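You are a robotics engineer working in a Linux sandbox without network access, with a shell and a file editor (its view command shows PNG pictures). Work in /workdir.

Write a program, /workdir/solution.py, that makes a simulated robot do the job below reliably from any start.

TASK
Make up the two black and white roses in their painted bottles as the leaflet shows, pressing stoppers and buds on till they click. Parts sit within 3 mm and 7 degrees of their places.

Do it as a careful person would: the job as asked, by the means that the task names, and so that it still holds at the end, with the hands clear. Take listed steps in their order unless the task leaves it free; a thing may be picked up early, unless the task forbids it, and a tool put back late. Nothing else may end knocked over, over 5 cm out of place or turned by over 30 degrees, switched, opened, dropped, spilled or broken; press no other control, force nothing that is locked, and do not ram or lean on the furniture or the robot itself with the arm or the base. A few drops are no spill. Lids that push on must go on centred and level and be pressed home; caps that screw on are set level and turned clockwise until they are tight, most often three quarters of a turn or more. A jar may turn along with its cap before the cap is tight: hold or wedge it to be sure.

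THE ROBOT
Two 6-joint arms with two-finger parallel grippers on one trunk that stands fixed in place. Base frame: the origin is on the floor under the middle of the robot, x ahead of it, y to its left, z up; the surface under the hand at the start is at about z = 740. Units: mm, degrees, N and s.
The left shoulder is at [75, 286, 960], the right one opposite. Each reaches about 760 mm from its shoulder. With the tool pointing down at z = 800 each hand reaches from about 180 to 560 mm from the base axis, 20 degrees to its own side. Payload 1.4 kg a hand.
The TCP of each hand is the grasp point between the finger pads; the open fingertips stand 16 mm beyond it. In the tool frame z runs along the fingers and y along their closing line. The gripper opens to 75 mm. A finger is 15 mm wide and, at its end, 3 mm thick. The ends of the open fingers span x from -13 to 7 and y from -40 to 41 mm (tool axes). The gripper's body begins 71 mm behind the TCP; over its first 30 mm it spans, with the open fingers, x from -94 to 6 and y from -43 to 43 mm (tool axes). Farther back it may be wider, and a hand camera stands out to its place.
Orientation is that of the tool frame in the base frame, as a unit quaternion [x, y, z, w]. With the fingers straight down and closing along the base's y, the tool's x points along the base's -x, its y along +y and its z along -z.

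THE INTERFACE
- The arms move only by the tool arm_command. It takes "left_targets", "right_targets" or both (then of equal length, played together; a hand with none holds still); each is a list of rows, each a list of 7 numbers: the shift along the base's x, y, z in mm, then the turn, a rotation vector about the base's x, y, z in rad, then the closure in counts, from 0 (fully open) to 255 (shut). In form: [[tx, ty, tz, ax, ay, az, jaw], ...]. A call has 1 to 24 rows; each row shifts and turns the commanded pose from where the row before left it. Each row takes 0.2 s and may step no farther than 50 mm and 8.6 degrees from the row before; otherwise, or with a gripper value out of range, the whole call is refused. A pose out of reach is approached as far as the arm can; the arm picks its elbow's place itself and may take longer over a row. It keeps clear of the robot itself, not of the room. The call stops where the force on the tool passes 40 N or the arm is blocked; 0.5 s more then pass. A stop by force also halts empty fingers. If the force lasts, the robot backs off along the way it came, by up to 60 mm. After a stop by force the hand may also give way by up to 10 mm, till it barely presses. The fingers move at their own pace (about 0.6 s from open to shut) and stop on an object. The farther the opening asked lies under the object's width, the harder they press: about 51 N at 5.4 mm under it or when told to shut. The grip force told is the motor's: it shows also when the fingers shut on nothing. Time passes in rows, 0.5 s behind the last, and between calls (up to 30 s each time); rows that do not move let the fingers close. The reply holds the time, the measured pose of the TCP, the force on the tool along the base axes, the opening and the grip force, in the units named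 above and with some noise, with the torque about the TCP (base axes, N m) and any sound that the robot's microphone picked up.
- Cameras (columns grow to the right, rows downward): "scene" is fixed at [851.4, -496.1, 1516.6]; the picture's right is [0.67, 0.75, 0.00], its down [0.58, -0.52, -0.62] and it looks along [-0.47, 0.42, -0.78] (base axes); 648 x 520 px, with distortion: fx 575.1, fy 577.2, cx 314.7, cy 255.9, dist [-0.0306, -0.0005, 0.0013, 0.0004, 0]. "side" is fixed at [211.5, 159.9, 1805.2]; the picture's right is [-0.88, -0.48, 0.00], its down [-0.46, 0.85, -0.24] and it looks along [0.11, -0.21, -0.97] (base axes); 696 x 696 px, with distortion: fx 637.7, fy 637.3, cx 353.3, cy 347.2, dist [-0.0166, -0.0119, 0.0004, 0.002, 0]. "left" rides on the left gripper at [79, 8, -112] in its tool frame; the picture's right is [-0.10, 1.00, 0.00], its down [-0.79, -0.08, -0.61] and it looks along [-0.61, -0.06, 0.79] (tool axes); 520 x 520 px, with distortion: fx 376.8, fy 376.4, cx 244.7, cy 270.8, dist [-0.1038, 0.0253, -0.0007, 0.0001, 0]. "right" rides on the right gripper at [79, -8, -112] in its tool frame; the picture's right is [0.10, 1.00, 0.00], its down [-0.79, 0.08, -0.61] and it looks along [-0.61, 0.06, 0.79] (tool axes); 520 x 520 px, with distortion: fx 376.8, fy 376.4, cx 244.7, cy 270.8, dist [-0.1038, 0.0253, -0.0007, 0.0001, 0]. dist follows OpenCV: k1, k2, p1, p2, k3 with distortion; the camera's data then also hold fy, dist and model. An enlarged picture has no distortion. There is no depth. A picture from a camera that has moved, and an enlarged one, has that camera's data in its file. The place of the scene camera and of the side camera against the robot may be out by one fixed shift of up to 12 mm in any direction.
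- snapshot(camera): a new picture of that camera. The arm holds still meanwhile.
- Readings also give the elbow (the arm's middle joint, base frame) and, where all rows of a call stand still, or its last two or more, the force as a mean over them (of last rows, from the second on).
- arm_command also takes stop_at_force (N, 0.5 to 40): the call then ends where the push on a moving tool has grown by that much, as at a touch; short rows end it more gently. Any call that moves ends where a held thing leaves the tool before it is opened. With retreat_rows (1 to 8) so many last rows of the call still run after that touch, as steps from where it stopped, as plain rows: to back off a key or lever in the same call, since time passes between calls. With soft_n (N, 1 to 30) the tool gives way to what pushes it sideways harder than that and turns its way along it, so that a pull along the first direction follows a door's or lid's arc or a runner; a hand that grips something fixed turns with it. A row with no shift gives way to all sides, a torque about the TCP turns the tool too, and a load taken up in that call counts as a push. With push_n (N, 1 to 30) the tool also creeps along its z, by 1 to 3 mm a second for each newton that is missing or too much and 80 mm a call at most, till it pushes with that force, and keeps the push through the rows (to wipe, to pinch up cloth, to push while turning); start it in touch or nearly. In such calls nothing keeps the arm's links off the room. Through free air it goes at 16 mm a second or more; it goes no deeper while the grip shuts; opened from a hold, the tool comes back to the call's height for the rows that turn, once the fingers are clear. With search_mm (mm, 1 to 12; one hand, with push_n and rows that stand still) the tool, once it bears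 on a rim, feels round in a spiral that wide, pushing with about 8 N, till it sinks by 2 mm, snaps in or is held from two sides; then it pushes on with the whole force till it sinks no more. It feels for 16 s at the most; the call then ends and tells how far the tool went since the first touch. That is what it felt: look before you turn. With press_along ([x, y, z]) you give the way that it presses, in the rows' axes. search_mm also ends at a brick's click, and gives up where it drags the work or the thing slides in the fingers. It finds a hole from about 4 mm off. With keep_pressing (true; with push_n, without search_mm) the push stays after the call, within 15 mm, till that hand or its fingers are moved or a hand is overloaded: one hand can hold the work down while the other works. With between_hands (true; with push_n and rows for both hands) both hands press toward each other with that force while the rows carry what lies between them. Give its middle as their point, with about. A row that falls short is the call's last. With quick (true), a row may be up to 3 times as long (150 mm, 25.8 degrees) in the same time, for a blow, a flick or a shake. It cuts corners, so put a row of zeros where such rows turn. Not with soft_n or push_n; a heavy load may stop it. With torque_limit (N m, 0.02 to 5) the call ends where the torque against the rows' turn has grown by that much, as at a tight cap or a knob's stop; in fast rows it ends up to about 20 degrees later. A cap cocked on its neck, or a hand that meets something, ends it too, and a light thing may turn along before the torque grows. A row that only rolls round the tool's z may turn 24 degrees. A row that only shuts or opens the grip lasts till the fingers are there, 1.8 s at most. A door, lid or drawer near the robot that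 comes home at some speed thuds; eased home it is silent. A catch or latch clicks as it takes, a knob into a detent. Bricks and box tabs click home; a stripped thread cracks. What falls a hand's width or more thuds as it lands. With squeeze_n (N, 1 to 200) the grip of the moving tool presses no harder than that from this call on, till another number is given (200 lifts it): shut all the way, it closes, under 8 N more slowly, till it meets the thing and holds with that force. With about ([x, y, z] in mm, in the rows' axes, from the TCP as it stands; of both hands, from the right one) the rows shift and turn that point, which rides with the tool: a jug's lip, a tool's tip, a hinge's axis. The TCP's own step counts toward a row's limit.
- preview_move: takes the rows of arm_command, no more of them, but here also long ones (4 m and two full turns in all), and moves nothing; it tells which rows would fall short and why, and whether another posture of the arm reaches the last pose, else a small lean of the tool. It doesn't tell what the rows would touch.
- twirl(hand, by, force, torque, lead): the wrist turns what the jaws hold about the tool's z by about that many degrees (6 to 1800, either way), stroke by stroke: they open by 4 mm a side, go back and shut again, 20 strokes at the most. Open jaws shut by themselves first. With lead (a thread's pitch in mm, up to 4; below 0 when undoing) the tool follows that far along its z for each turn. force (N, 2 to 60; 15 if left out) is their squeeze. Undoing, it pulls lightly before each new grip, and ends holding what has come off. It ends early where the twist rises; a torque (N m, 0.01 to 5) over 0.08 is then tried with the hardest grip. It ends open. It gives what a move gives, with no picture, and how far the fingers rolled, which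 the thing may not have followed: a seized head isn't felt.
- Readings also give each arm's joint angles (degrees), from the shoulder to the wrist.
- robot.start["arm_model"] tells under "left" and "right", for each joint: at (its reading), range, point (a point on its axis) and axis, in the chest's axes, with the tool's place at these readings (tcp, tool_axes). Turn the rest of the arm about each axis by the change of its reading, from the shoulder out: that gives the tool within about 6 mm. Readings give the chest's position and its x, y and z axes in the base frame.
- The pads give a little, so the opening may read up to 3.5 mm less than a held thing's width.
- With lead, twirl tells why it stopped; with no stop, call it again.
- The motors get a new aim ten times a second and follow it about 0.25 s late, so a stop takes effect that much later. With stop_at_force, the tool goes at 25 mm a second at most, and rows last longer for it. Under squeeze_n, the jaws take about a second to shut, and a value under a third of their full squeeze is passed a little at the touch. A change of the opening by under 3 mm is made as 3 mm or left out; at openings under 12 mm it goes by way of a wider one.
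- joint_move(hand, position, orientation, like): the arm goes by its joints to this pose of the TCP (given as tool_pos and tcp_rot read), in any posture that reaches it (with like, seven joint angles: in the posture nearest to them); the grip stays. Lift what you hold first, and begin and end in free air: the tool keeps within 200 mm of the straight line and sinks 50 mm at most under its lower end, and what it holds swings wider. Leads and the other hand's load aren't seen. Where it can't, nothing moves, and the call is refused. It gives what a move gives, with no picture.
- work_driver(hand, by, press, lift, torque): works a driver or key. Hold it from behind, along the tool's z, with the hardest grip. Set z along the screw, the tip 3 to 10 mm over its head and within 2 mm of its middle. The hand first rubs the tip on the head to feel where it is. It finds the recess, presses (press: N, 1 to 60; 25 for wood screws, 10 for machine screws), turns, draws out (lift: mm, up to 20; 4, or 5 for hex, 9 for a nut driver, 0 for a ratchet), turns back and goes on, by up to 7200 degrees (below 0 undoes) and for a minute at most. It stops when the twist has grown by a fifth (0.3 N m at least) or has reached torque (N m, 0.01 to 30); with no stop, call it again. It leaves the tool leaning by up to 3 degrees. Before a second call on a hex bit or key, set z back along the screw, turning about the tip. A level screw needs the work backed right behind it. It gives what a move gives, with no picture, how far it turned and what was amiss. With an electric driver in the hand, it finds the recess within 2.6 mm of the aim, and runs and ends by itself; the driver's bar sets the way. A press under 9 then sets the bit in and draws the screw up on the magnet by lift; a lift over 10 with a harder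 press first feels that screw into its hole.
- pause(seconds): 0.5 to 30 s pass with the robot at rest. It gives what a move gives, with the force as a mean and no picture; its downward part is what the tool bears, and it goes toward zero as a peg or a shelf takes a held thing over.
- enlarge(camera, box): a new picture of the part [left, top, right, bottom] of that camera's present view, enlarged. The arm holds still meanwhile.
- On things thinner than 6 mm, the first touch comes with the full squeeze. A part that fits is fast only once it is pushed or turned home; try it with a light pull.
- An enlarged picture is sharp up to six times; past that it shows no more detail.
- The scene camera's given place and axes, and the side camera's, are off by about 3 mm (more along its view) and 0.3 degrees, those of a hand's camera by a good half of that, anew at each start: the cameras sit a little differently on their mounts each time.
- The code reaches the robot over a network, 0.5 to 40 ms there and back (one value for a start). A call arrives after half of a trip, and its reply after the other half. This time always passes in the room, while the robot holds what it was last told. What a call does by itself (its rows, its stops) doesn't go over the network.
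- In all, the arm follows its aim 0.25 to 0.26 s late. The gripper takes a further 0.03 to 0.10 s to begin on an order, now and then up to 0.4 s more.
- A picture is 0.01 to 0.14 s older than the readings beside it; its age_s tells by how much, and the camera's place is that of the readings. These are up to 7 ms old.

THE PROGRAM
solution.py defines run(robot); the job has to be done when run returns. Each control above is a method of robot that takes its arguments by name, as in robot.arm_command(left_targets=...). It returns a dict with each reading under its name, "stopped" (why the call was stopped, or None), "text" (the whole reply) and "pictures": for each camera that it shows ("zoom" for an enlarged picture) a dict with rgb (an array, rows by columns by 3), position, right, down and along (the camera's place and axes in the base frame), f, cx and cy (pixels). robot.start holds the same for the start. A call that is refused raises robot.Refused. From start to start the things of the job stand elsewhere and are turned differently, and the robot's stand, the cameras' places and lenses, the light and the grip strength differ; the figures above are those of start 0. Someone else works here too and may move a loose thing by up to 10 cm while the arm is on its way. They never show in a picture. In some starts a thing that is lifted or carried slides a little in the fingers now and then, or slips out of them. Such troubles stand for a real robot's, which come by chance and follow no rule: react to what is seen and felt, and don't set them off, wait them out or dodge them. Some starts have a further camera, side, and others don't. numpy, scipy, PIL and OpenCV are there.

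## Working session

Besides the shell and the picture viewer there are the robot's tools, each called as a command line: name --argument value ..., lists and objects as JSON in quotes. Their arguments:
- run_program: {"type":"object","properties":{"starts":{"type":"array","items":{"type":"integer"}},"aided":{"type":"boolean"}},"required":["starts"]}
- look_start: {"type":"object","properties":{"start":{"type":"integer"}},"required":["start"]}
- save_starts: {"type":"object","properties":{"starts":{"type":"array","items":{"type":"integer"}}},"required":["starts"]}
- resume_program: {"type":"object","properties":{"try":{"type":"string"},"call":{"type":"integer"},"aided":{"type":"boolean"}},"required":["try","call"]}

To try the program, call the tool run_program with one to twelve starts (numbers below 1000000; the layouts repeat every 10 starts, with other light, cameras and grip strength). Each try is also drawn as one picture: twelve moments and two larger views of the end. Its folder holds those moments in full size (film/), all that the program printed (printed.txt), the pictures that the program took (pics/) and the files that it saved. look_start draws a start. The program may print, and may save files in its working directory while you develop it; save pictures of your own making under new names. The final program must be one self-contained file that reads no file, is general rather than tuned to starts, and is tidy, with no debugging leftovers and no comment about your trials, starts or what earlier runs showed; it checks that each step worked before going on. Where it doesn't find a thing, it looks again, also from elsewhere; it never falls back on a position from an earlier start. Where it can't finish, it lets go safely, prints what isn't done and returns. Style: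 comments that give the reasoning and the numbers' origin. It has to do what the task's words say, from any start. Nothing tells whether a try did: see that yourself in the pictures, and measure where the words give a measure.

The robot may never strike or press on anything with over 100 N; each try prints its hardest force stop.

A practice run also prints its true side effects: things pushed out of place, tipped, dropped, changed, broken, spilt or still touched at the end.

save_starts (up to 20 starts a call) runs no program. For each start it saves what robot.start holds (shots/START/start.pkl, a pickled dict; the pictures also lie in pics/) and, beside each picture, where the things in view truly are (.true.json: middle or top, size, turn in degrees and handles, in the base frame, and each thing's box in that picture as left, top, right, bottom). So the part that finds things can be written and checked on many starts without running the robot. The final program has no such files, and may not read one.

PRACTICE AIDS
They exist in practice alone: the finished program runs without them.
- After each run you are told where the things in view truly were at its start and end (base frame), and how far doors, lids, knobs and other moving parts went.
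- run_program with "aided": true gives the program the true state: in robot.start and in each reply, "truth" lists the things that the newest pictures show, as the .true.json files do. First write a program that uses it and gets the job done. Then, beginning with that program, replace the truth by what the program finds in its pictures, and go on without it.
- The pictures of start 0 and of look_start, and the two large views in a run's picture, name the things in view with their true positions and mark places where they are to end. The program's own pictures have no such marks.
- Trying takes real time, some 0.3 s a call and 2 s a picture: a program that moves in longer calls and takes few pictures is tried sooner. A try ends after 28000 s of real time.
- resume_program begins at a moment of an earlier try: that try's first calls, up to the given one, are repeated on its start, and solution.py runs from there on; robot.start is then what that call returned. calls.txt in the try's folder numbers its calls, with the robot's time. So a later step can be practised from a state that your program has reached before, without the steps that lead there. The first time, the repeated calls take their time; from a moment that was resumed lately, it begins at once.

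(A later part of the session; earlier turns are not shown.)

run_program --starts '[170,181,172,173,174,175,176,177,178,179,183,188]' --aided true

```text
start 170: the program ran to its end; ended at 3665 s after 1806 calls; force stops 0; side effects: none; picture: runs/032_start170/film.png
truly, at the start (base frame, mm): bud bottle middle [638.0, 108.0, 792.0], turned 115.0 degrees; leaf sprig middle [563.0, 183.0, 763.0], turned -6.0 degrees; stem sleeve middle [609.0, -130.0, 754.0], turned -140.0 degrees; calyx middle [414.0, 149.0, 754.0], turned 61.0 degrees; large petal cup middle [412.0, -339.0, 762.0], turned 69.0 degrees; medium petal cup middle [303.0, 102.0, 762.0], turned 9.0 degrees; small petal cup middle [625.0, -328.0, 752.0], turned -91.0 degrees; bud bottle middle [633.0, -259.0, 787.0], turned 148.0 degrees; leaf sprig middle [292.0, -281.0, 763.0], turned -4.0 degrees; stem sleeve middle [269.0, 237.0, 754.0], turned 75.0 degrees; calyx middle [293.0, -129.0, 754.0], turned 60.0 degrees; large petal cup middle [379.0, 333.0, 762.0], turned 114.0 degrees; medium petal cup middle [486.0, -175.0, 762.0], turned -146.0 degrees; small petal cup middle [272.0, 49.0, 752.0], turned -76.0 degrees; name plate middle [545.0, -5.0, 772.0], turned -90.0 degrees; stopper stem middle [525.0, 235.0, 809.0], turned -90.0 degrees
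truly, at the end (base frame, mm): bud bottle middle [433.0, 47.0, 818.0], turned 73.0 degrees; leaf sprig middle [432.0, 46.0, 902.0], turned -112.0 degrees; stem sleeve middle [433.0, -57.0, 902.0], turned -126.0 degrees; calyx middle [432.0, 46.0, 941.0], turned 6.0 degrees; large petal cup middle [433.0, 46.0, 959.0], turned -1.0 degrees; medium petal cup middle [433.0, 46.0, 965.0], turned 77.0 degrees; small petal cup middle [433.0, 46.0, 971.0], turned -76.0 degrees; bud bottle middle [433.0, -57.0, 808.0], turned 154.0 degrees; leaf sprig middle [433.0, -57.0, 882.0], turned 90.0 degrees; stem sleeve middle [433.0, 46.0, 922.0], turned 108.0 degrees; calyx middle [433.0, -57.0, 921.0], turned -60.0 degrees; large petal cup middle [433.0, -57.0, 939.0], turned 40.0 degrees; medium petal cup middle [433.0, -57.0, 945.0], turned -124.0 degrees; small petal cup middle [433.0, -57.0, 951.0], turned 114.0 degrees; name plate middle [392.0, -5.0, 781.0], turned -90.0 degrees; stopper stem middle [433.0, 47.0, 920.0], turned -97.0 degrees
Trying again: the white large cup slipped out of the fingers
Trying again: the white large cup is not where it should be
Trying again: the white large cup slid in the fingers to where it is thinner
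Trying again: the white large cup slipped out of the fingers
Trying again: the white large cup is not where it should be
Trying again: the black small cup slipped out of the fingers
Trying again: the white bud is not where it should be
Trying again: the white bud slipped out of the fingers
Trying again: the white bud is not in sight
Both roses are made up.
calls 1806 clock 3664.7

start 181: the program ran to its end; ended at 2612 s after 1296 calls; force stops 0; side effects: none; picture: runs/032_start181/film.png
truly, at the start (base frame, mm): bud bottle middle [545.0, 95.0, 806.0], turned -104.0 degrees; leaf sprig middle [663.0, 256.0, 754.0], turned -12.0 degrees; stem sleeve middle [354.0, -97.0, 763.0], turned -175.0 degrees; calyx middle [491.0, 155.0, 754.0], turned 70.0 degrees; large petal cup middle [458.0, -286.0, 762.0], turned -72.0 degrees; medium petal cup middle [272.0, 288.0, 755.0], turned 156.0 degrees; small petal cup middle [571.0, -407.0, 752.0], turned -86.0 degrees; bud bottle middle [541.0, -67.0, 796.0], turned 180.0 degrees; leaf sprig middle [643.0, -368.0, 754.0], turned -28.0 degrees; stem sleeve middle [309.0, 114.0, 763.0], turned -137.0 degrees; calyx middle [520.0, -401.0, 745.0], turned -115.0 degrees; large petal cup middle [395.0, 330.0, 762.0], turned 93.0 degrees; medium petal cup middle [459.0, -175.0, 762.0], turned 100.0 degrees; small petal cup middle [409.0, 143.0, 761.0], turned 65.0 degrees; name plate middle [545.0, -5.0, 772.0], turned -90.0 degrees; stopper stem middle [525.0, 235.0, 809.0], turned -90.0 degrees
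truly, at the end (base frame, mm): bud bottle middle [434.0, 47.0, 818.0], turned -91.0 degrees; leaf sprig middle [434.0, 47.0, 902.0], turned -90.0 degrees; stem sleeve middle [433.0, -57.0, 902.0], turned 159.0 degrees; calyx middle [434.0, 47.0, 941.0], turned 113.0 degrees; large petal cup middle [434.0, 47.0, 959.0], turned -12.0 degrees; medium petal cup middle [434.0, 47.0, 965.0], turned 53.0 degrees; small petal cup middle [434.0, 47.0, 971.0], turned -33.0 degrees; bud bottle middle [434.0, -57.0, 808.0], turned 177.0 degrees; leaf sprig middle [433.0, -57.0, 882.0], turned 91.0 degrees; stem sleeve middle [434.0, 47.0, 922.0], turned -110.0 degrees; calyx middle [433.0, -57.0, 921.0], turned -103.0 degrees; large petal cup middle [433.0, -57.0, 939.0], turned 1.0 degrees; medium petal cup middle [434.0, -57.0, 945.0], turned 68.0 degrees; small petal cup middle [433.0, -57.0, 951.0], turned 164.0 degrees; name plate middle [392.0, -5.0, 781.0], turned -90.0 degrees; stopper stem middle [434.0, 47.0, 920.0], turned -25.0 degrees
Trying again: the green leaf sprig is not in sight
Trying again: the black medium cup slipped out of the fingers
Trying again: the black small cup slipped out of the fingers
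Trying again: the black small cup is not in sight
Both roses are made up.
calls 1296 clock 2611.6

start 172: the program ran to its end; ended at 2299 s after 1262 calls; force stops 0; side effects: none; picture: runs/032_start172/film.png
truly, at the start (base frame, mm): bud bottle middle [664.0, 203.0, 763.0], turned -93.0 degrees; leaf sprig middle [521.0, 70.0, 763.0], turned 146.0 degrees; stem sleeve middle [479.0, -289.0, 763.0], turned 70.0 degrees; calyx middle [347.0, 195.0, 754.0], turned -78.0 degrees; large petal cup middle [514.0, -167.0, 762.0], turned 78.0 degrees; medium petal cup middle [488.0, 152.0, 762.0], turned 84.0 degrees; small petal cup middle [321.0, -157.0, 761.0], turned 120.0 degrees; bud bottle middle [639.0, -85.0, 778.0], turned 108.0 degrees; leaf sprig middle [334.0, -358.0, 763.0], turned -8.0 degrees; stem sleeve middle [315.0, 248.0, 763.0], turned -96.0 degrees; calyx middle [368.0, -285.0, 754.0], turned -17.0 degrees; large petal cup middle [289.0, 326.0, 762.0], turned -92.0 degrees; medium petal cup middle [638.0, -381.0, 753.0], turned 30.0 degrees; small petal cup middle [273.0, 91.0, 753.0], turned -99.0 degrees; name plate middle [545.0, -5.0, 772.0], turned -90.0 degrees; stopper stem middle [525.0, 235.0, 809.0], turned -90.0 degrees
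truly, at the end (base frame, mm): bud bottle middle [433.0, 46.0, 818.0], turned -109.0 degrees; leaf sprig middle [434.0, 46.0, 902.0], turned 89.0 degrees; stem sleeve middle [434.0, -57.0, 902.0], turned 40.0 degrees; calyx middle [434.0, 46.0, 941.0], turned -54.0 degrees; large petal cup middle [434.0, 46.0, 959.0], turned 145.0 degrees; medium petal cup middle [433.0, 46.0, 965.0], turned 153.0 degrees; small petal cup middle [433.0, 46.0, 971.0], turned -90.0 degrees; bud bottle middle [434.0, -57.0, 808.0], turned 137.0 degrees; leaf sprig middle [434.0, -57.0, 882.0], turned 91.0 degrees; stem sleeve middle [433.0, 46.0, 922.0], turned -52.0 degrees; calyx middle [434.0, -57.0, 921.0], turned -31.0 degrees; large petal cup middle [434.0, -57.0, 939.0], turned 151.0 degrees; medium petal cup middle [434.0, -57.0, 945.0], turned 12.0 degrees; small petal cup middle [434.0, -57.0, 951.0], turned 163.0 degrees; name plate middle [393.0, -5.0, 781.0], turned -90.0 degrees; stopper stem middle [433.0, 46.0, 920.0], turned -70.0 degrees
Trying again: the white small cup slipped out of the fingers
Trying again: the black bud slipped out of the fingers
Both roses are made up.
calls 1262 clock 2299.0

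start 173: the program ran to its end; ended at 2300 s after 1215 calls; force stops 0; side effects: none; picture: runs/032_start173/film.png
truly, at the start (base frame, mm): bud bottle middle [729.0, 295.0, 797.0], turned 47.0 degrees; leaf sprig middle [656.0, 160.0, 750.0], turned -101.0 degrees; stem sleeve middle [481.0, -232.0, 763.0], turned -77.0 degrees; calyx middle [437.0, 305.0, 754.0], turned 98.0 degrees; large petal cup middle [364.0, -278.0, 762.0], turned 42.0 degrees; medium petal cup middle [323.0, 348.0, 756.0], turned -73.0 degrees; small petal cup middle [379.0, -156.0, 761.0], turned 148.0 degrees; bud bottle middle [509.0, -181.0, 796.0], turned 30.0 degrees; leaf sprig middle [414.0, -210.0, 763.0], turned 7.0 degrees; stem sleeve middle [538.0, 230.0, 763.0], turned -112.0 degrees; calyx middle [341.0, -83.0, 754.0], turned 100.0 degrees; large petal cup middle [503.0, 345.0, 762.0], turned 10.0 degrees; medium petal cup middle [575.0, -45.0, 762.0], turned 166.0 degrees; small petal cup middle [319.0, 262.0, 752.0], turned -35.0 degrees; name plate middle [595.0, 45.0, 772.0], turned -90.0 degrees; stopper stem middle [575.0, 285.0, 809.0], turned -90.0 degrees
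truly, at the end (base frame, mm): bud bottle middle [483.0, 97.0, 818.0], turned 61.0 degrees; leaf sprig middle [484.0, 96.0, 902.0], turned -91.0 degrees; stem sleeve middle [483.0, -7.0, 902.0], turned 30.0 degrees; calyx middle [484.0, 97.0, 941.0], turned -7.0 degrees; large petal cup middle [484.0, 97.0, 959.0], turned 43.0 degrees; medium petal cup middle [484.0, 97.0, 965.0], turned -136.0 degrees; small petal cup middle [484.0, 97.0, 971.0], turned -174.0 degrees; bud bottle middle [483.0, -6.0, 808.0], turned 89.0 degrees; leaf sprig middle [483.0, -7.0, 882.0], turned 91.0 degrees; stem sleeve middle [484.0, 97.0, 922.0], turned -96.0 degrees; calyx middle [483.0, -7.0, 921.0], turned 10.0 degrees; large petal cup middle [483.0, -7.0, 939.0], turned -8.0 degrees; medium petal cup middle [483.0, -7.0, 945.0], turned 153.0 degrees; small petal cup middle [483.0, -7.0, 951.0], turned 38.0 degrees; name plate middle [442.0, 45.0, 781.0], turned -90.0 degrees; stopper stem middle [483.0, 97.0, 920.0], turned -142.0 degrees
Trying again: the fingers cannot get round the green leaf sprig
Trying again: the fingers cannot get round the green leaf sprig
Trying again: the black medium cup is not where it should be
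Both roses are made up.
calls 1215 clock 2299.6

start 174: the program ran to its end; ended at 2419 s after 1254 calls; force stops 0; side effects: none; picture: runs/032_start174/film.png
truly, at the start (base frame, mm): bud bottle middle [500.0, 270.0, 806.0], turned 3.0 degrees; leaf sprig middle [564.0, 5.0, 763.0], turned -6.0 degrees; stem sleeve middle [550.0, -209.0, 763.0], turned -80.0 degrees; calyx middle [440.0, 134.0, 754.0], turned -172.0 degrees; large petal cup middle [311.0, -154.0, 762.0], turned -21.0 degrees; medium petal cup middle [312.0, 57.0, 762.0], turned -65.0 degrees; small petal cup middle [510.0, -158.0, 761.0], turned -19.0 degrees; bud bottle middle [497.0, -222.0, 796.0], turned -150.0 degrees; leaf sprig middle [540.0, -407.0, 763.0], turned -151.0 degrees; stem sleeve middle [343.0, -46.0, 763.0], turned 129.0 degrees; calyx middle [458.0, -284.0, 754.0], turned 117.0 degrees; large petal cup middle [405.0, 214.0, 762.0], turned 87.0 degrees; medium petal cup middle [389.0, -214.0, 762.0], turned -114.0 degrees; small petal cup middle [298.0, 281.0, 761.0], turned 58.0 degrees; name plate middle [545.0, -55.0, 772.0], turned -90.0 degrees; stopper stem middle [525.0, 185.0, 809.0], turned -90.0 degrees
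truly, at the end (base frame, mm): bud bottle middle [433.0, -3.0, 818.0], turned -20.0 degrees; leaf sprig middle [433.0, -3.0, 902.0], turned -88.0 degrees; stem sleeve middle [433.0, -107.0, 902.0], turned -89.0 degrees; calyx middle [433.0, -4.0, 941.0], turned 89.0 degrees; large petal cup middle [433.0, -3.0, 959.0], turned -51.0 degrees; medium petal cup middle [433.0, -3.0, 965.0], turned -91.0 degrees; small petal cup middle [434.0, -4.0, 971.0], turned -56.0 degrees; bud bottle middle [433.0, -107.0, 808.0], turned 126.0 degrees; leaf sprig middle [433.0, -107.0, 882.0], turned -92.0 degrees; stem sleeve middle [433.0, -4.0, 922.0], turned 104.0 degrees; calyx middle [433.0, -107.0, 921.0], turned 127.0 degrees; large petal cup middle [433.0, -107.0, 939.0], turned 71.0 degrees; medium petal cup middle [433.0, -107.0, 945.0], turned -88.0 degrees; small petal cup middle [433.0, -107.0, 951.0], turned -39.0 degrees; name plate middle [392.0, -55.0, 781.0], turned -90.0 degrees; stopper stem middle [433.0, -3.0, 920.0], turned 179.0 degrees
Trying again: the green calyx slipped out of the fingers
Trying again: the green calyx is not where it should be
Trying again: the white bud slipped out of the fingers
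Both roses are made up.
calls 1254 clock 2419.2

start 175: the program did not end by itself; ended at 1701 s after 936 calls; force stops 0; side effects: none; picture: runs/032_start175/film.png
truly, at the start (base frame, mm): bud bottle middle [592.0, 108.0, 806.0], turned -98.0 degrees; leaf sprig middle [618.0, 322.0, 763.0], turned -95.0 degrees; stem sleeve middle [627.0, -186.0, 763.0], turned 165.0 degrees; calyx middle [526.0, 286.0, 754.0], turned -56.0 degrees; large petal cup middle [380.0, -61.0, 762.0], turned -146.0 degrees; medium petal cup middle [322.0, 215.0, 755.0], turned -82.0 degrees; small petal cup middle [357.0, -146.0, 761.0], turned -34.0 degrees; bud bottle middle [519.0, -145.0, 796.0], turned 111.0 degrees; leaf sprig middle [612.0, -334.0, 755.0], turned -86.0 degrees; stem sleeve middle [321.0, 272.0, 746.0], turned -90.0 degrees; calyx middle [680.0, -239.0, 745.0], turned 127.0 degrees; large petal cup middle [315.0, 67.0, 754.0], turned 122.0 degrees; medium petal cup middle [520.0, -281.0, 762.0], turned 56.0 degrees; small petal cup middle [445.0, 306.0, 761.0], turned 20.0 degrees; name plate middle [595.0, 45.0, 772.0], turned -90.0 degrees; stopper stem middle [575.0, 285.0, 809.0], turned -90.0 degrees
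truly, at the end (base frame, mm): bud bottle middle [484.0, 97.0, 818.0], turned -45.0 degrees; leaf sprig middle [484.0, 97.0, 902.0], turned -90.0 degrees; stem sleeve middle [482.0, -7.0, 902.0], turned -172.0 degrees; calyx middle [484.0, 97.0, 941.0], turned -79.0 degrees; large petal cup middle [484.0, 97.0, 959.0], turned -157.0 degrees; medium petal cup middle [484.0, 97.0, 965.0], turned -158.0 degrees; small petal cup middle [485.0, 96.0, 972.0], turned 16.0 degrees; bud bottle middle [482.0, -7.0, 808.0], turned 109.0 degrees; leaf sprig middle [482.0, -7.0, 882.0], turned 91.0 degrees; stem sleeve middle [484.0, 96.0, 922.0], turned 14.0 degrees; calyx middle [482.0, -7.0, 921.0], turned 152.0 degrees; large petal cup middle [482.0, -7.0, 939.0], turned 66.0 degrees; medium petal cup middle [482.0, -7.0, 945.0], turned 41.0 degrees; small petal cup middle [482.0, -7.0, 951.0], turned -71.0 degrees; name plate middle [442.0, 45.0, 781.0], turned -90.0 degrees; stopper stem middle [484.0, 97.0, 920.0], turned -128.0 degrees
Trying again: the white medium cup slipped out of the fingers
Trying again: the black bud slipped out of the fingers

start 176: the program ran to its end; ended at 3432 s after 1794 calls; force stops 0; side effects: none; picture: runs/032_start176/film.png
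truly, at the start (base frame, mm): bud bottle middle [518.0, 114.0, 806.0], turned 82.0 degrees; leaf sprig middle [573.0, 282.0, 763.0], turned -83.0 degrees; stem sleeve middle [364.0, -334.0, 763.0], turned 148.0 degrees; calyx middle [370.0, 119.0, 754.0], turned 60.0 degrees; large petal cup middle [440.0, -195.0, 762.0], turned 143.0 degrees; medium petal cup middle [460.0, 238.0, 762.0], turned -129.0 degrees; small petal cup middle [501.0, -407.0, 752.0], turned 24.0 degrees; bud bottle middle [566.0, -122.0, 796.0], turned 117.0 degrees; leaf sprig middle [392.0, -133.0, 763.0], turned -2.0 degrees; stem sleeve middle [473.0, 184.0, 763.0], turned -25.0 degrees; calyx middle [404.0, -281.0, 754.0], turned 30.0 degrees; large petal cup middle [295.0, 219.0, 762.0], turned 73.0 degrees; medium petal cup middle [643.0, -270.0, 753.0], turned -178.0 degrees; small petal cup middle [273.0, 85.0, 753.0], turned 143.0 degrees; name plate middle [545.0, -5.0, 772.0], turned -90.0 degrees; stopper stem middle [525.0, 235.0, 809.0], turned -90.0 degrees
truly, at the end (base frame, mm): bud bottle middle [433.0, 47.0, 818.0], turned -30.0 degrees; leaf sprig middle [433.0, 47.0, 902.0], turned -91.0 degrees; stem sleeve middle [433.0, -57.0, 902.0], turned -110.0 degrees; calyx middle [433.0, 47.0, 941.0], turned 85.0 degrees; large petal cup middle [433.0, 48.0, 959.0], turned 124.0 degrees; medium petal cup middle [432.0, 48.0, 965.0], turned -145.0 degrees; small petal cup middle [432.0, 48.0, 971.0], turned 160.0 degrees; bud bottle middle [433.0, -57.0, 808.0], turned -127.0 degrees; leaf sprig middle [432.0, -58.0, 882.0], turned 91.0 degrees; stem sleeve middle [432.0, 47.0, 922.0], turned -97.0 degrees; calyx middle [433.0, -57.0, 921.0], turned 89.0 degrees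; large petal cup middle [433.0, -57.0, 939.0], turned 66.0 degrees; medium petal cup middle [433.0, -57.0, 945.0], turned -131.0 degrees; small petal cup middle [433.0, -57.0, 951.0], turned 124.0 degrees; name plate middle [392.0, -5.0, 781.0], turned -90.0 degrees; stopper stem middle [433.0, 47.0, 920.0], turned -137.0 degrees
Trying again: the green sleeve slipped out of the fingers
Trying again: the green calyx slipped out of the fingers
Trying again: the fingers did not close on the green calyx
Trying again: the green calyx is not where it should be
Trying again: the green calyx slipped out of the fingers
Trying again: the green calyx is not where it should be
Trying again: the black small cup is not where it should be
Both roses are made up.
calls 1794 clock 3431.6

start 177: the program ran to its end; ended at 2549 s after 1383 calls; force stops 0; side effects: none; picture: runs/032_start177/film.png
truly, at the start (base frame, mm): bud bottle middle [574.0, 47.0, 806.0], turned 179.0 degrees; leaf sprig middle [596.0, 228.0, 755.0], turned -177.0 degrees; stem sleeve middle [406.0, -203.0, 763.0], turned -9.0 degrees; calyx middle [265.0, 135.0, 745.0], turned -1.0 degrees; large petal cup middle [344.0, -335.0, 762.0], turned 136.0 degrees; medium petal cup middle [369.0, 183.0, 762.0], turned 17.0 degrees; small petal cup middle [526.0, -128.0, 761.0], turned 125.0 degrees; bud bottle middle [525.0, -215.0, 796.0], turned -90.0 degrees; leaf sprig middle [645.0, -407.0, 754.0], turned -39.0 degrees; stem sleeve middle [485.0, 230.0, 763.0], turned 119.0 degrees; calyx middle [327.0, -168.0, 754.0], turned 36.0 degrees; large petal cup middle [430.0, 265.0, 762.0], turned -90.0 degrees; medium petal cup middle [598.0, -265.0, 756.0], turned -115.0 degrees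; small petal cup middle [294.0, -25.0, 761.0], turned -55.0 degrees; name plate middle [545.0, -55.0, 772.0], turned -90.0 degrees; stopper stem middle [525.0, 185.0, 809.0], turned -90.0 degrees
truly, at the end (base frame, mm): bud bottle middle [433.0, -4.0, 818.0], turned 117.0 degrees; leaf sprig middle [432.0, -3.0, 902.0], turned 89.0 degrees; stem sleeve middle [434.0, -107.0, 902.0], turned 51.0 degrees; calyx middle [433.0, -4.0, 941.0], turned -118.0 degrees; large petal cup middle [433.0, -4.0, 959.0], turned -103.0 degrees; medium petal cup middle [433.0, -4.0, 965.0], turned 16.0 degrees; small petal cup middle [433.0, -4.0, 971.0], turned 43.0 degrees; bud bottle middle [434.0, -107.0, 808.0], turned -16.0 degrees; leaf sprig middle [433.0, -108.0, 882.0], turned 131.0 degrees; stem sleeve middle [433.0, -3.0, 922.0], turned 51.0 degrees; calyx middle [433.0, -107.0, 921.0], turned 10.0 degrees; large petal cup middle [433.0, -108.0, 939.0], turned 168.0 degrees; medium petal cup middle [433.0, -107.0, 945.0], turned 108.0 degrees; small petal cup middle [433.0, -107.0, 951.0], turned -70.0 degrees; name plate middle [392.0, -55.0, 781.0], turned -90.0 degrees; stopper stem middle [433.0, -4.0, 920.0], turned -85.0 degrees
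Trying again: the black large cup slipped out of the fingers
Trying again: the white medium cup is not where it should be
Trying again: the black bud slipped out of the fingers
Both roses are made up.
calls 1383 clock 2548.8

start 178: the program ran to its end; ended at 2438 s after 1319 calls; force stops 0; side effects: none; picture: runs/032_start178/film.png
truly, at the start (base frame, mm): bud bottle middle [646.0, 162.0, 784.0], turned 122.0 degrees; leaf sprig middle [525.0, 365.0, 763.0], turned 0.0 degrees; stem sleeve middle [616.0, -232.0, 754.0], turned 163.0 degrees; calyx middle [276.0, 129.0, 748.0], turned 107.0 degrees; large petal cup middle [426.0, -245.0, 762.0], turned -127.0 degrees; medium petal cup middle [468.0, 281.0, 762.0], turned 160.0 degrees; small petal cup middle [496.0, -145.0, 761.0], turned -115.0 degrees; bud bottle middle [408.0, -97.0, 796.0], turned -137.0 degrees; leaf sprig middle [299.0, -180.0, 763.0], turned 152.0 degrees; stem sleeve middle [296.0, 276.0, 763.0], turned -51.0 degrees; calyx middle [581.0, -360.0, 745.0], turned -173.0 degrees; large petal cup middle [367.0, 300.0, 762.0], turned -116.0 degrees; medium petal cup middle [597.0, -93.0, 755.0], turned 144.0 degrees; small petal cup middle [343.0, 156.0, 761.0], turned 116.0 degrees; name plate middle [545.0, 45.0, 772.0], turned -90.0 degrees; stopper stem middle [525.0, 285.0, 809.0], turned -90.0 degrees
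truly, at the end (base frame, mm): bud bottle middle [433.0, 97.0, 818.0], turned 81.0 degrees; leaf sprig middle [433.0, 97.0, 902.0], turned -90.0 degrees; stem sleeve middle [433.0, -7.0, 902.0], turned -154.0 degrees; calyx middle [433.0, 97.0, 941.0], turned 7.0 degrees; large petal cup middle [432.0, 97.0, 959.0], turned -2.0 degrees; medium petal cup middle [433.0, 97.0, 965.0], turned 108.0 degrees; small petal cup middle [433.0, 97.0, 971.0], turned -165.0 degrees; bud bottle middle [433.0, -7.0, 808.0], turned -95.0 degrees; leaf sprig middle [432.0, -7.0, 882.0], turned 91.0 degrees; stem sleeve middle [434.0, 97.0, 922.0], turned -135.0 degrees; calyx middle [433.0, -7.0, 921.0], turned -91.0 degrees; large petal cup middle [433.0, -6.0, 939.0], turned 110.0 degrees; medium petal cup middle [433.0, -7.0, 945.0], turned 14.0 degrees; small petal cup middle [433.0, -7.0, 951.0], turned -180.0 degrees; name plate middle [392.0, 45.0, 781.0], turned -90.0 degrees; stopper stem middle [433.0, 97.0, 920.0], turned -139.0 degrees
Trying again: the pink bottle slipped out of the fingers
Trying again: the white medium cup is not where it should be
Both roses are made up.
calls 1319 clock 2438.5

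start 179: the program ran to its end; ended at 2563 s after 1350 calls; force stops 0; side effects: none; picture: runs/032_start179/film.png
truly, at the start (base frame, mm): bud bottle middle [587.0, 47.0, 806.0], turned -117.0 degrees; leaf sprig middle [657.0, 254.0, 754.0], turned -143.0 degrees; stem sleeve middle [385.0, -168.0, 763.0], turned 111.0 degrees; calyx middle [489.0, 122.0, 754.0], turned -89.0 degrees; large petal cup middle [352.0, -231.0, 762.0], turned 95.0 degrees; medium petal cup middle [388.0, 58.0, 762.0], turned -103.0 degrees; small petal cup middle [341.0, -374.0, 761.0], turned 145.0 degrees; bud bottle middle [517.0, -319.0, 796.0], turned 110.0 degrees; leaf sprig middle [488.0, -235.0, 763.0], turned 152.0 degrees; stem sleeve middle [380.0, -3.0, 763.0], turned 125.0 degrees; calyx middle [402.0, -309.0, 754.0], turned 127.0 degrees; large petal cup middle [392.0, 242.0, 762.0], turned 65.0 degrees; medium petal cup middle [667.0, -399.0, 753.0], turned 29.0 degrees; small petal cup middle [434.0, 136.0, 761.0], turned 90.0 degrees; name plate middle [595.0, -55.0, 772.0], turned -90.0 degrees; stopper stem middle [575.0, 185.0, 809.0], turned -90.0 degrees
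truly, at the end (base frame, mm): bud bottle middle [483.0, -2.0, 818.0], turned -133.0 degrees; leaf sprig middle [483.0, -2.0, 902.0], turned -89.0 degrees; stem sleeve middle [482.0, -107.0, 902.0], turned -179.0 degrees; calyx middle [484.0, -2.0, 941.0], turned 2.0 degrees; large petal cup middle [484.0, -2.0, 959.0], turned 47.0 degrees; medium petal cup middle [484.0, -2.0, 965.0], turned -91.0 degrees; small petal cup middle [484.0, -2.0, 971.0], turned -116.0 degrees; bud bottle middle [483.0, -107.0, 808.0], turned 82.0 degrees; leaf sprig middle [482.0, -107.0, 882.0], turned -90.0 degrees; stem sleeve middle [483.0, -2.0, 922.0], turned 140.0 degrees; calyx middle [483.0, -107.0, 921.0], turned 180.0 degrees; large petal cup middle [482.0, -107.0, 939.0], turned 26.0 degrees; medium petal cup middle [482.0, -107.0, 945.0], turned -11.0 degrees; small petal cup middle [483.0, -107.0, 951.0], turned 82.0 degrees; name plate middle [442.0, -55.0, 781.0], turned -90.0 degrees; stopper stem middle [483.0, -2.0, 920.0], turned -73.0 degrees
Trying again: the green leaf sprig slipped out of the fingers
Trying again: the green leaf sprig is not in sight
Trying again: the fingers did not close on the green leaf sprig
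Trying again: the green leaf sprig is not where it should be
Trying again: the white small cup slipped out of the fingers
Both roses are made up.
calls 1350 clock 2562.9

start 183: the program ran to its end; ended at 1973 s after 975 calls; force stops 0; side effects: none; picture: runs/032_start183/film.png
truly, at the start (base frame, mm): bud bottle middle [729.0, 295.0, 797.0], turned 47.0 degrees; leaf sprig middle [656.0, 160.0, 750.0], turned -101.0 degrees; stem sleeve middle [481.0, -232.0, 763.0], turned -77.0 degrees; calyx middle [437.0, 305.0, 754.0], turned 98.0 degrees; large petal cup middle [364.0, -278.0, 762.0], turned 42.0 degrees; medium petal cup middle [323.0, 348.0, 756.0], turned -73.0 degrees; small petal cup middle [379.0, -156.0, 761.0], turned 148.0 degrees; bud bottle middle [509.0, -181.0, 796.0], turned 30.0 degrees; leaf sprig middle [414.0, -210.0, 763.0], turned 7.0 degrees; stem sleeve middle [538.0, 230.0, 763.0], turned -112.0 degrees; calyx middle [341.0, -83.0, 754.0], turned 100.0 degrees; large petal cup middle [503.0, 345.0, 762.0], turned 10.0 degrees; medium petal cup middle [575.0, -45.0, 762.0], turned 166.0 degrees; small petal cup middle [319.0, 262.0, 752.0], turned -35.0 degrees; name plate middle [595.0, 45.0, 772.0], turned -90.0 degrees; stopper stem middle [575.0, 285.0, 809.0], turned -90.0 degrees
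truly, at the end (base frame, mm): bud bottle middle [729.0, 295.0, 797.0], turned 47.0 degrees; leaf sprig middle [656.0, 160.0, 750.0], turned -101.0 degrees; stem sleeve middle [481.0, -232.0, 763.0], turned -77.0 degrees; calyx middle [437.0, 305.0, 754.0], turned 98.0 degrees; large petal cup middle [364.0, -278.0, 762.0], turned 42.0 degrees; medium petal cup middle [323.0, 348.0, 756.0], turned -73.0 degrees; small petal cup middle [379.0, -156.0, 761.0], turned 148.0 degrees; bud bottle middle [509.0, -181.0, 796.0], turned 30.0 degrees; leaf sprig middle [414.0, -210.0, 763.0], turned 7.0 degrees; stem sleeve middle [538.0, 230.0, 763.0], turned -112.0 degrees; calyx middle [341.0, -83.0, 754.0], turned 100.0 degrees; large petal cup middle [503.0, 345.0, 762.0], turned 10.0 degrees; medium petal cup middle [575.0, -45.0, 762.0], turned 166.0 degrees; small petal cup middle [319.0, 262.0, 752.0], turned -35.0 degrees; name plate middle [442.0, 45.0, 781.0], turned -90.0 degrees; stopper stem middle [575.0, 285.0, 809.0], turned -90.0 degrees
Trying again: the pink bottle is not in sight
Trying again: the pink bottle is not in sight
Trying again: the pink bottle is not in sight
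Trying again: the pink bottle is not in sight
Trying again: the pink bottle is not in sight
Trying again: the pink bottle is not in sight
Trying again: the pink bottle is not in sight
Trying again: the pink bottle is not in sight
Trying again: the pink bottle is not in sight
Trying again: the pink bottle is not in sight
Trying again: the pink bottle is not in sight
Trying again: the pink bottle is not in sight
Trying again: the pink bottle is not in sight
Not in place: pink bottle, blue bottle, black stopper stem, white stopper stem, green leaf sprig, green leaf sprig, green sleeve, green sleeve, green calyx, green calyx, white large cup, black large cup, black medium cup, white medium cup, white small cup, black small cup, black bud, white bud
KeyboardInterrupt too many troubles ['run2681', 'run2592', 'work2574', 'persist2559', 'note2637'] 975

start 188: the program ran to its end; ended at 2255 s after 1253 calls; force stops 0; side effects: none; picture: runs/032_start188/film.png
truly, at the start (base frame, mm): bud bottle middle [646.0, 162.0, 784.0], turned 122.0 degrees; leaf sprig middle [525.0, 365.0, 763.0], turned 0.0 degrees; stem sleeve middle [616.0, -232.0, 754.0], turned 163.0 degrees; calyx middle [276.0, 129.0, 748.0], turned 107.0 degrees; large petal cup middle [426.0, -245.0, 762.0], turned -127.0 degrees; medium petal cup middle [468.0, 281.0, 762.0], turned 160.0 degrees; small petal cup middle [496.0, -145.0, 761.0], turned -115.0 degrees; bud bottle middle [408.0, -97.0, 796.0], turned -137.0 degrees; leaf sprig middle [299.0, -180.0, 763.0], turned 152.0 degrees; stem sleeve middle [296.0, 276.0, 763.0], turned -51.0 degrees; calyx middle [581.0, -360.0, 745.0], turned -173.0 degrees; large petal cup middle [367.0, 300.0, 762.0], turned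 -116.0 degrees; medium petal cup middle [597.0, -93.0, 755.0], turned 144.0 degrees; small petal cup middle [343.0, 156.0, 761.0], turned 116.0 degrees; name plate middle [545.0, 45.0, 772.0], turned -90.0 degrees; stopper stem middle [525.0, 285.0, 809.0], turned -90.0 degrees
truly, at the end (base frame, mm): bud bottle middle [433.0, 97.0, 818.0], turned -178.0 degrees; leaf sprig middle [433.0, 97.0, 902.0], turned -90.0 degrees; stem sleeve middle [433.0, -8.0, 902.0], turned -177.0 degrees; calyx middle [433.0, 97.0, 941.0], turned 61.0 degrees; large petal cup middle [433.0, 97.0, 959.0], turned -45.0 degrees; medium petal cup middle [433.0, 97.0, 965.0], turned 139.0 degrees; small petal cup middle [433.0, 97.0, 971.0], turned -74.0 degrees; bud bottle middle [433.0, -7.0, 808.0], turned 152.0 degrees; leaf sprig middle [432.0, -8.0, 882.0], turned 90.0 degrees; stem sleeve middle [433.0, 96.0, 922.0], turned -160.0 degrees; calyx middle [433.0, -8.0, 921.0], turned -94.0 degrees; large petal cup middle [432.0, -7.0, 939.0], turned 126.0 degrees; medium petal cup middle [433.0, -8.0, 945.0], turned 12.0 degrees; small petal cup middle [432.0, -7.0, 951.0], turned -177.0 degrees; name plate middle [392.0, 45.0, 781.0], turned -90.0 degrees; stopper stem middle [433.0, 97.0, 920.0], turned -174.0 degrees
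Trying again: the white medium cup is not where it should be
Both roses are made up.
calls 1253 clock 2255.4
```

```bash
cd /workdir; cp -r src tmp/src_032run; ls runs/032_start175 runs/032_start183; tail -12 runs/032_start175/log.txt | cut -c1-260; cat runs/032_start175/printed.txt | tail; tail -5 runs/032_start175/calls.txt | cut -c1-200; grep -v "^ *[0-9]* *[0-9.]* \(settled\|lined\|down\|compare\)" runs/032_start183/log.txt | head -20 | cut -c1-250
```

```text
runs/032_start175:
calls.txt
ck
film
film.png
log.txt
ov
pics
printed.txt
solution.py
survey.pkl

runs/032_start183:
calls.pkl
calls.txt
ck
film
film.png
locals.txt
log.txt
ov
pics
printed.txt
solution.py
survey.pkl
survey213.pkl
survey276.pkl
survey338.pkl
survey401.pkl
survey464.pkl
survey531.pkl
survey594.pkl
survey658.pkl
survey721.pkl
survey784.pkl
survey847.pkl
survey910.pkl
survey973.pkl
 897 1613.5 check black small cup off=[-0.6,-0.8,0.8,0.6,-0.9,0.0] tilt=0.7 
 897 1613.5 attempt black bud 
 906 1638.4 inspect black bud support=[0.59,0.4] moved=[-1.7,0.2,1.3] tilt=89.3 #114
 906 1638.4 plan black bud arm=left pitch=-64.7 width=17.0 opening=33.0 drop=0.5 cost=30.3 goal=[487.1,97.0,966.7] tilt=0.1 
 908 1643.5 approach black bud support=0.7 seen=[0.52] moved=[0.4,0.1,-0.1,-0.0,-0.2,0.0] #115
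 913 1651.3 at grasp  miss=[-0.7,-0.2,0.7,-0.8,-0.2,0.0] 
 914 1654.4 shut  gap=16.3 grip=10.1 
 916 1656.9 grip black bud support=[0.79,0.79] seen=[0.38] moved=[-0.0,0.2,0.4,0.3,-0.2,-0.1] gap=16.3 #116
 922 1669.5 compare black bud support=[[0.8,0.79],[0.0,0.36],[0.72,0.62]] seen=[[0.38,0.25],[0.0,0.06],[0.37,0.39]] fits=1.0 moved=[0.3,0.5,0.2,0.7,0.3,-0.3] host=[1.8,0.7,0.5,-0.0,0.1,-0.0] slip=[-0.6,-1.0,-0.5] #117
 926 1676.0 FORCED DROP black bud off=5.0 
 928 1680.9 TROUBLE  what=Trouble('the black bud slipped out of the fingers') where=['<lambda>2574', 'advance2538', 'put_in2464', 'hover2706', 'set_gap440', 'play410', 'mind_load421'] 
 928 1680.9 attempt black bud 
Trying again: the white medium cup slipped out of the fingers
Trying again: the black bud slipped out of the fingers
932 1692.3 s arm_command
933 1692.4 s enlarge
934 1698.0 s arm_command
935 1700.6 s arm_command
936 1700.6 s enlarge
  81  138.6 base  at=[472.6,37.7,748.9] support=[0.74,0.48] 
  81  138.6 leaflet  n=100.0 foot=[700.9,69.4,740.0] span=[-208.1,189.0] normal=[-86.7,-3.8,49.8] 
  81  138.6 as before black name plate support=0.52 
  81  138.6 as before black stopper stem support=0.68 
  81  138.6 as before white stopper stem support=0.63 
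  81  138.6 survey  
  81  138.6 attempt black name plate 
  87  183.1 inspect black name plate support=[0.71] moved=[-0.1,1.0,1.5] tilt=0.3 #1
  87  183.1 plan black name plate arm=left pitch=-39.3 width=50.0 opening=66.0 drop=0.5 cost=15.6 goal=[439.6,38.1,761.8] tilt=0.1 
  89  187.7 approach black name plate support=0.72 seen=[0.45] moved=[2.4,-0.0,0.3,0.0,-2.7,-0.3] #2
  92  193.2 at grasp  miss=[0.1,-0.5,-0.6,-0.3,0.4,-0.4] 
  93  196.5 shut  gap=49.6 grip=15.6 
  95  199.0 grip black name plate support=[0.7,0.7] seen=[0.55] moved=[-0.4,-0.1,-0.7,-0.2,2.9,-0.3] gap=49.6 #3
 101  212.9 layout  n=3.0 
 138  258.2 dipped  force=[-1.8,0.1,2.0] off=[1.2,-0.8,3.0,-0.0,0.3,-0.2] passed=True 
 147  270.1 check black name plate off=[0.5,-0.5,-1.0,0.2,-0.2,0.5] tilt=0.4 
 147  270.1 attempt pink bottle 
 213  389.5 base  at=[473.3,37.9,748.9] support=[0.7,0.47] 
 213  389.5 as before blue bottle support=0.62 
 213  389.5 as before black stopper stem support=0.68 
```

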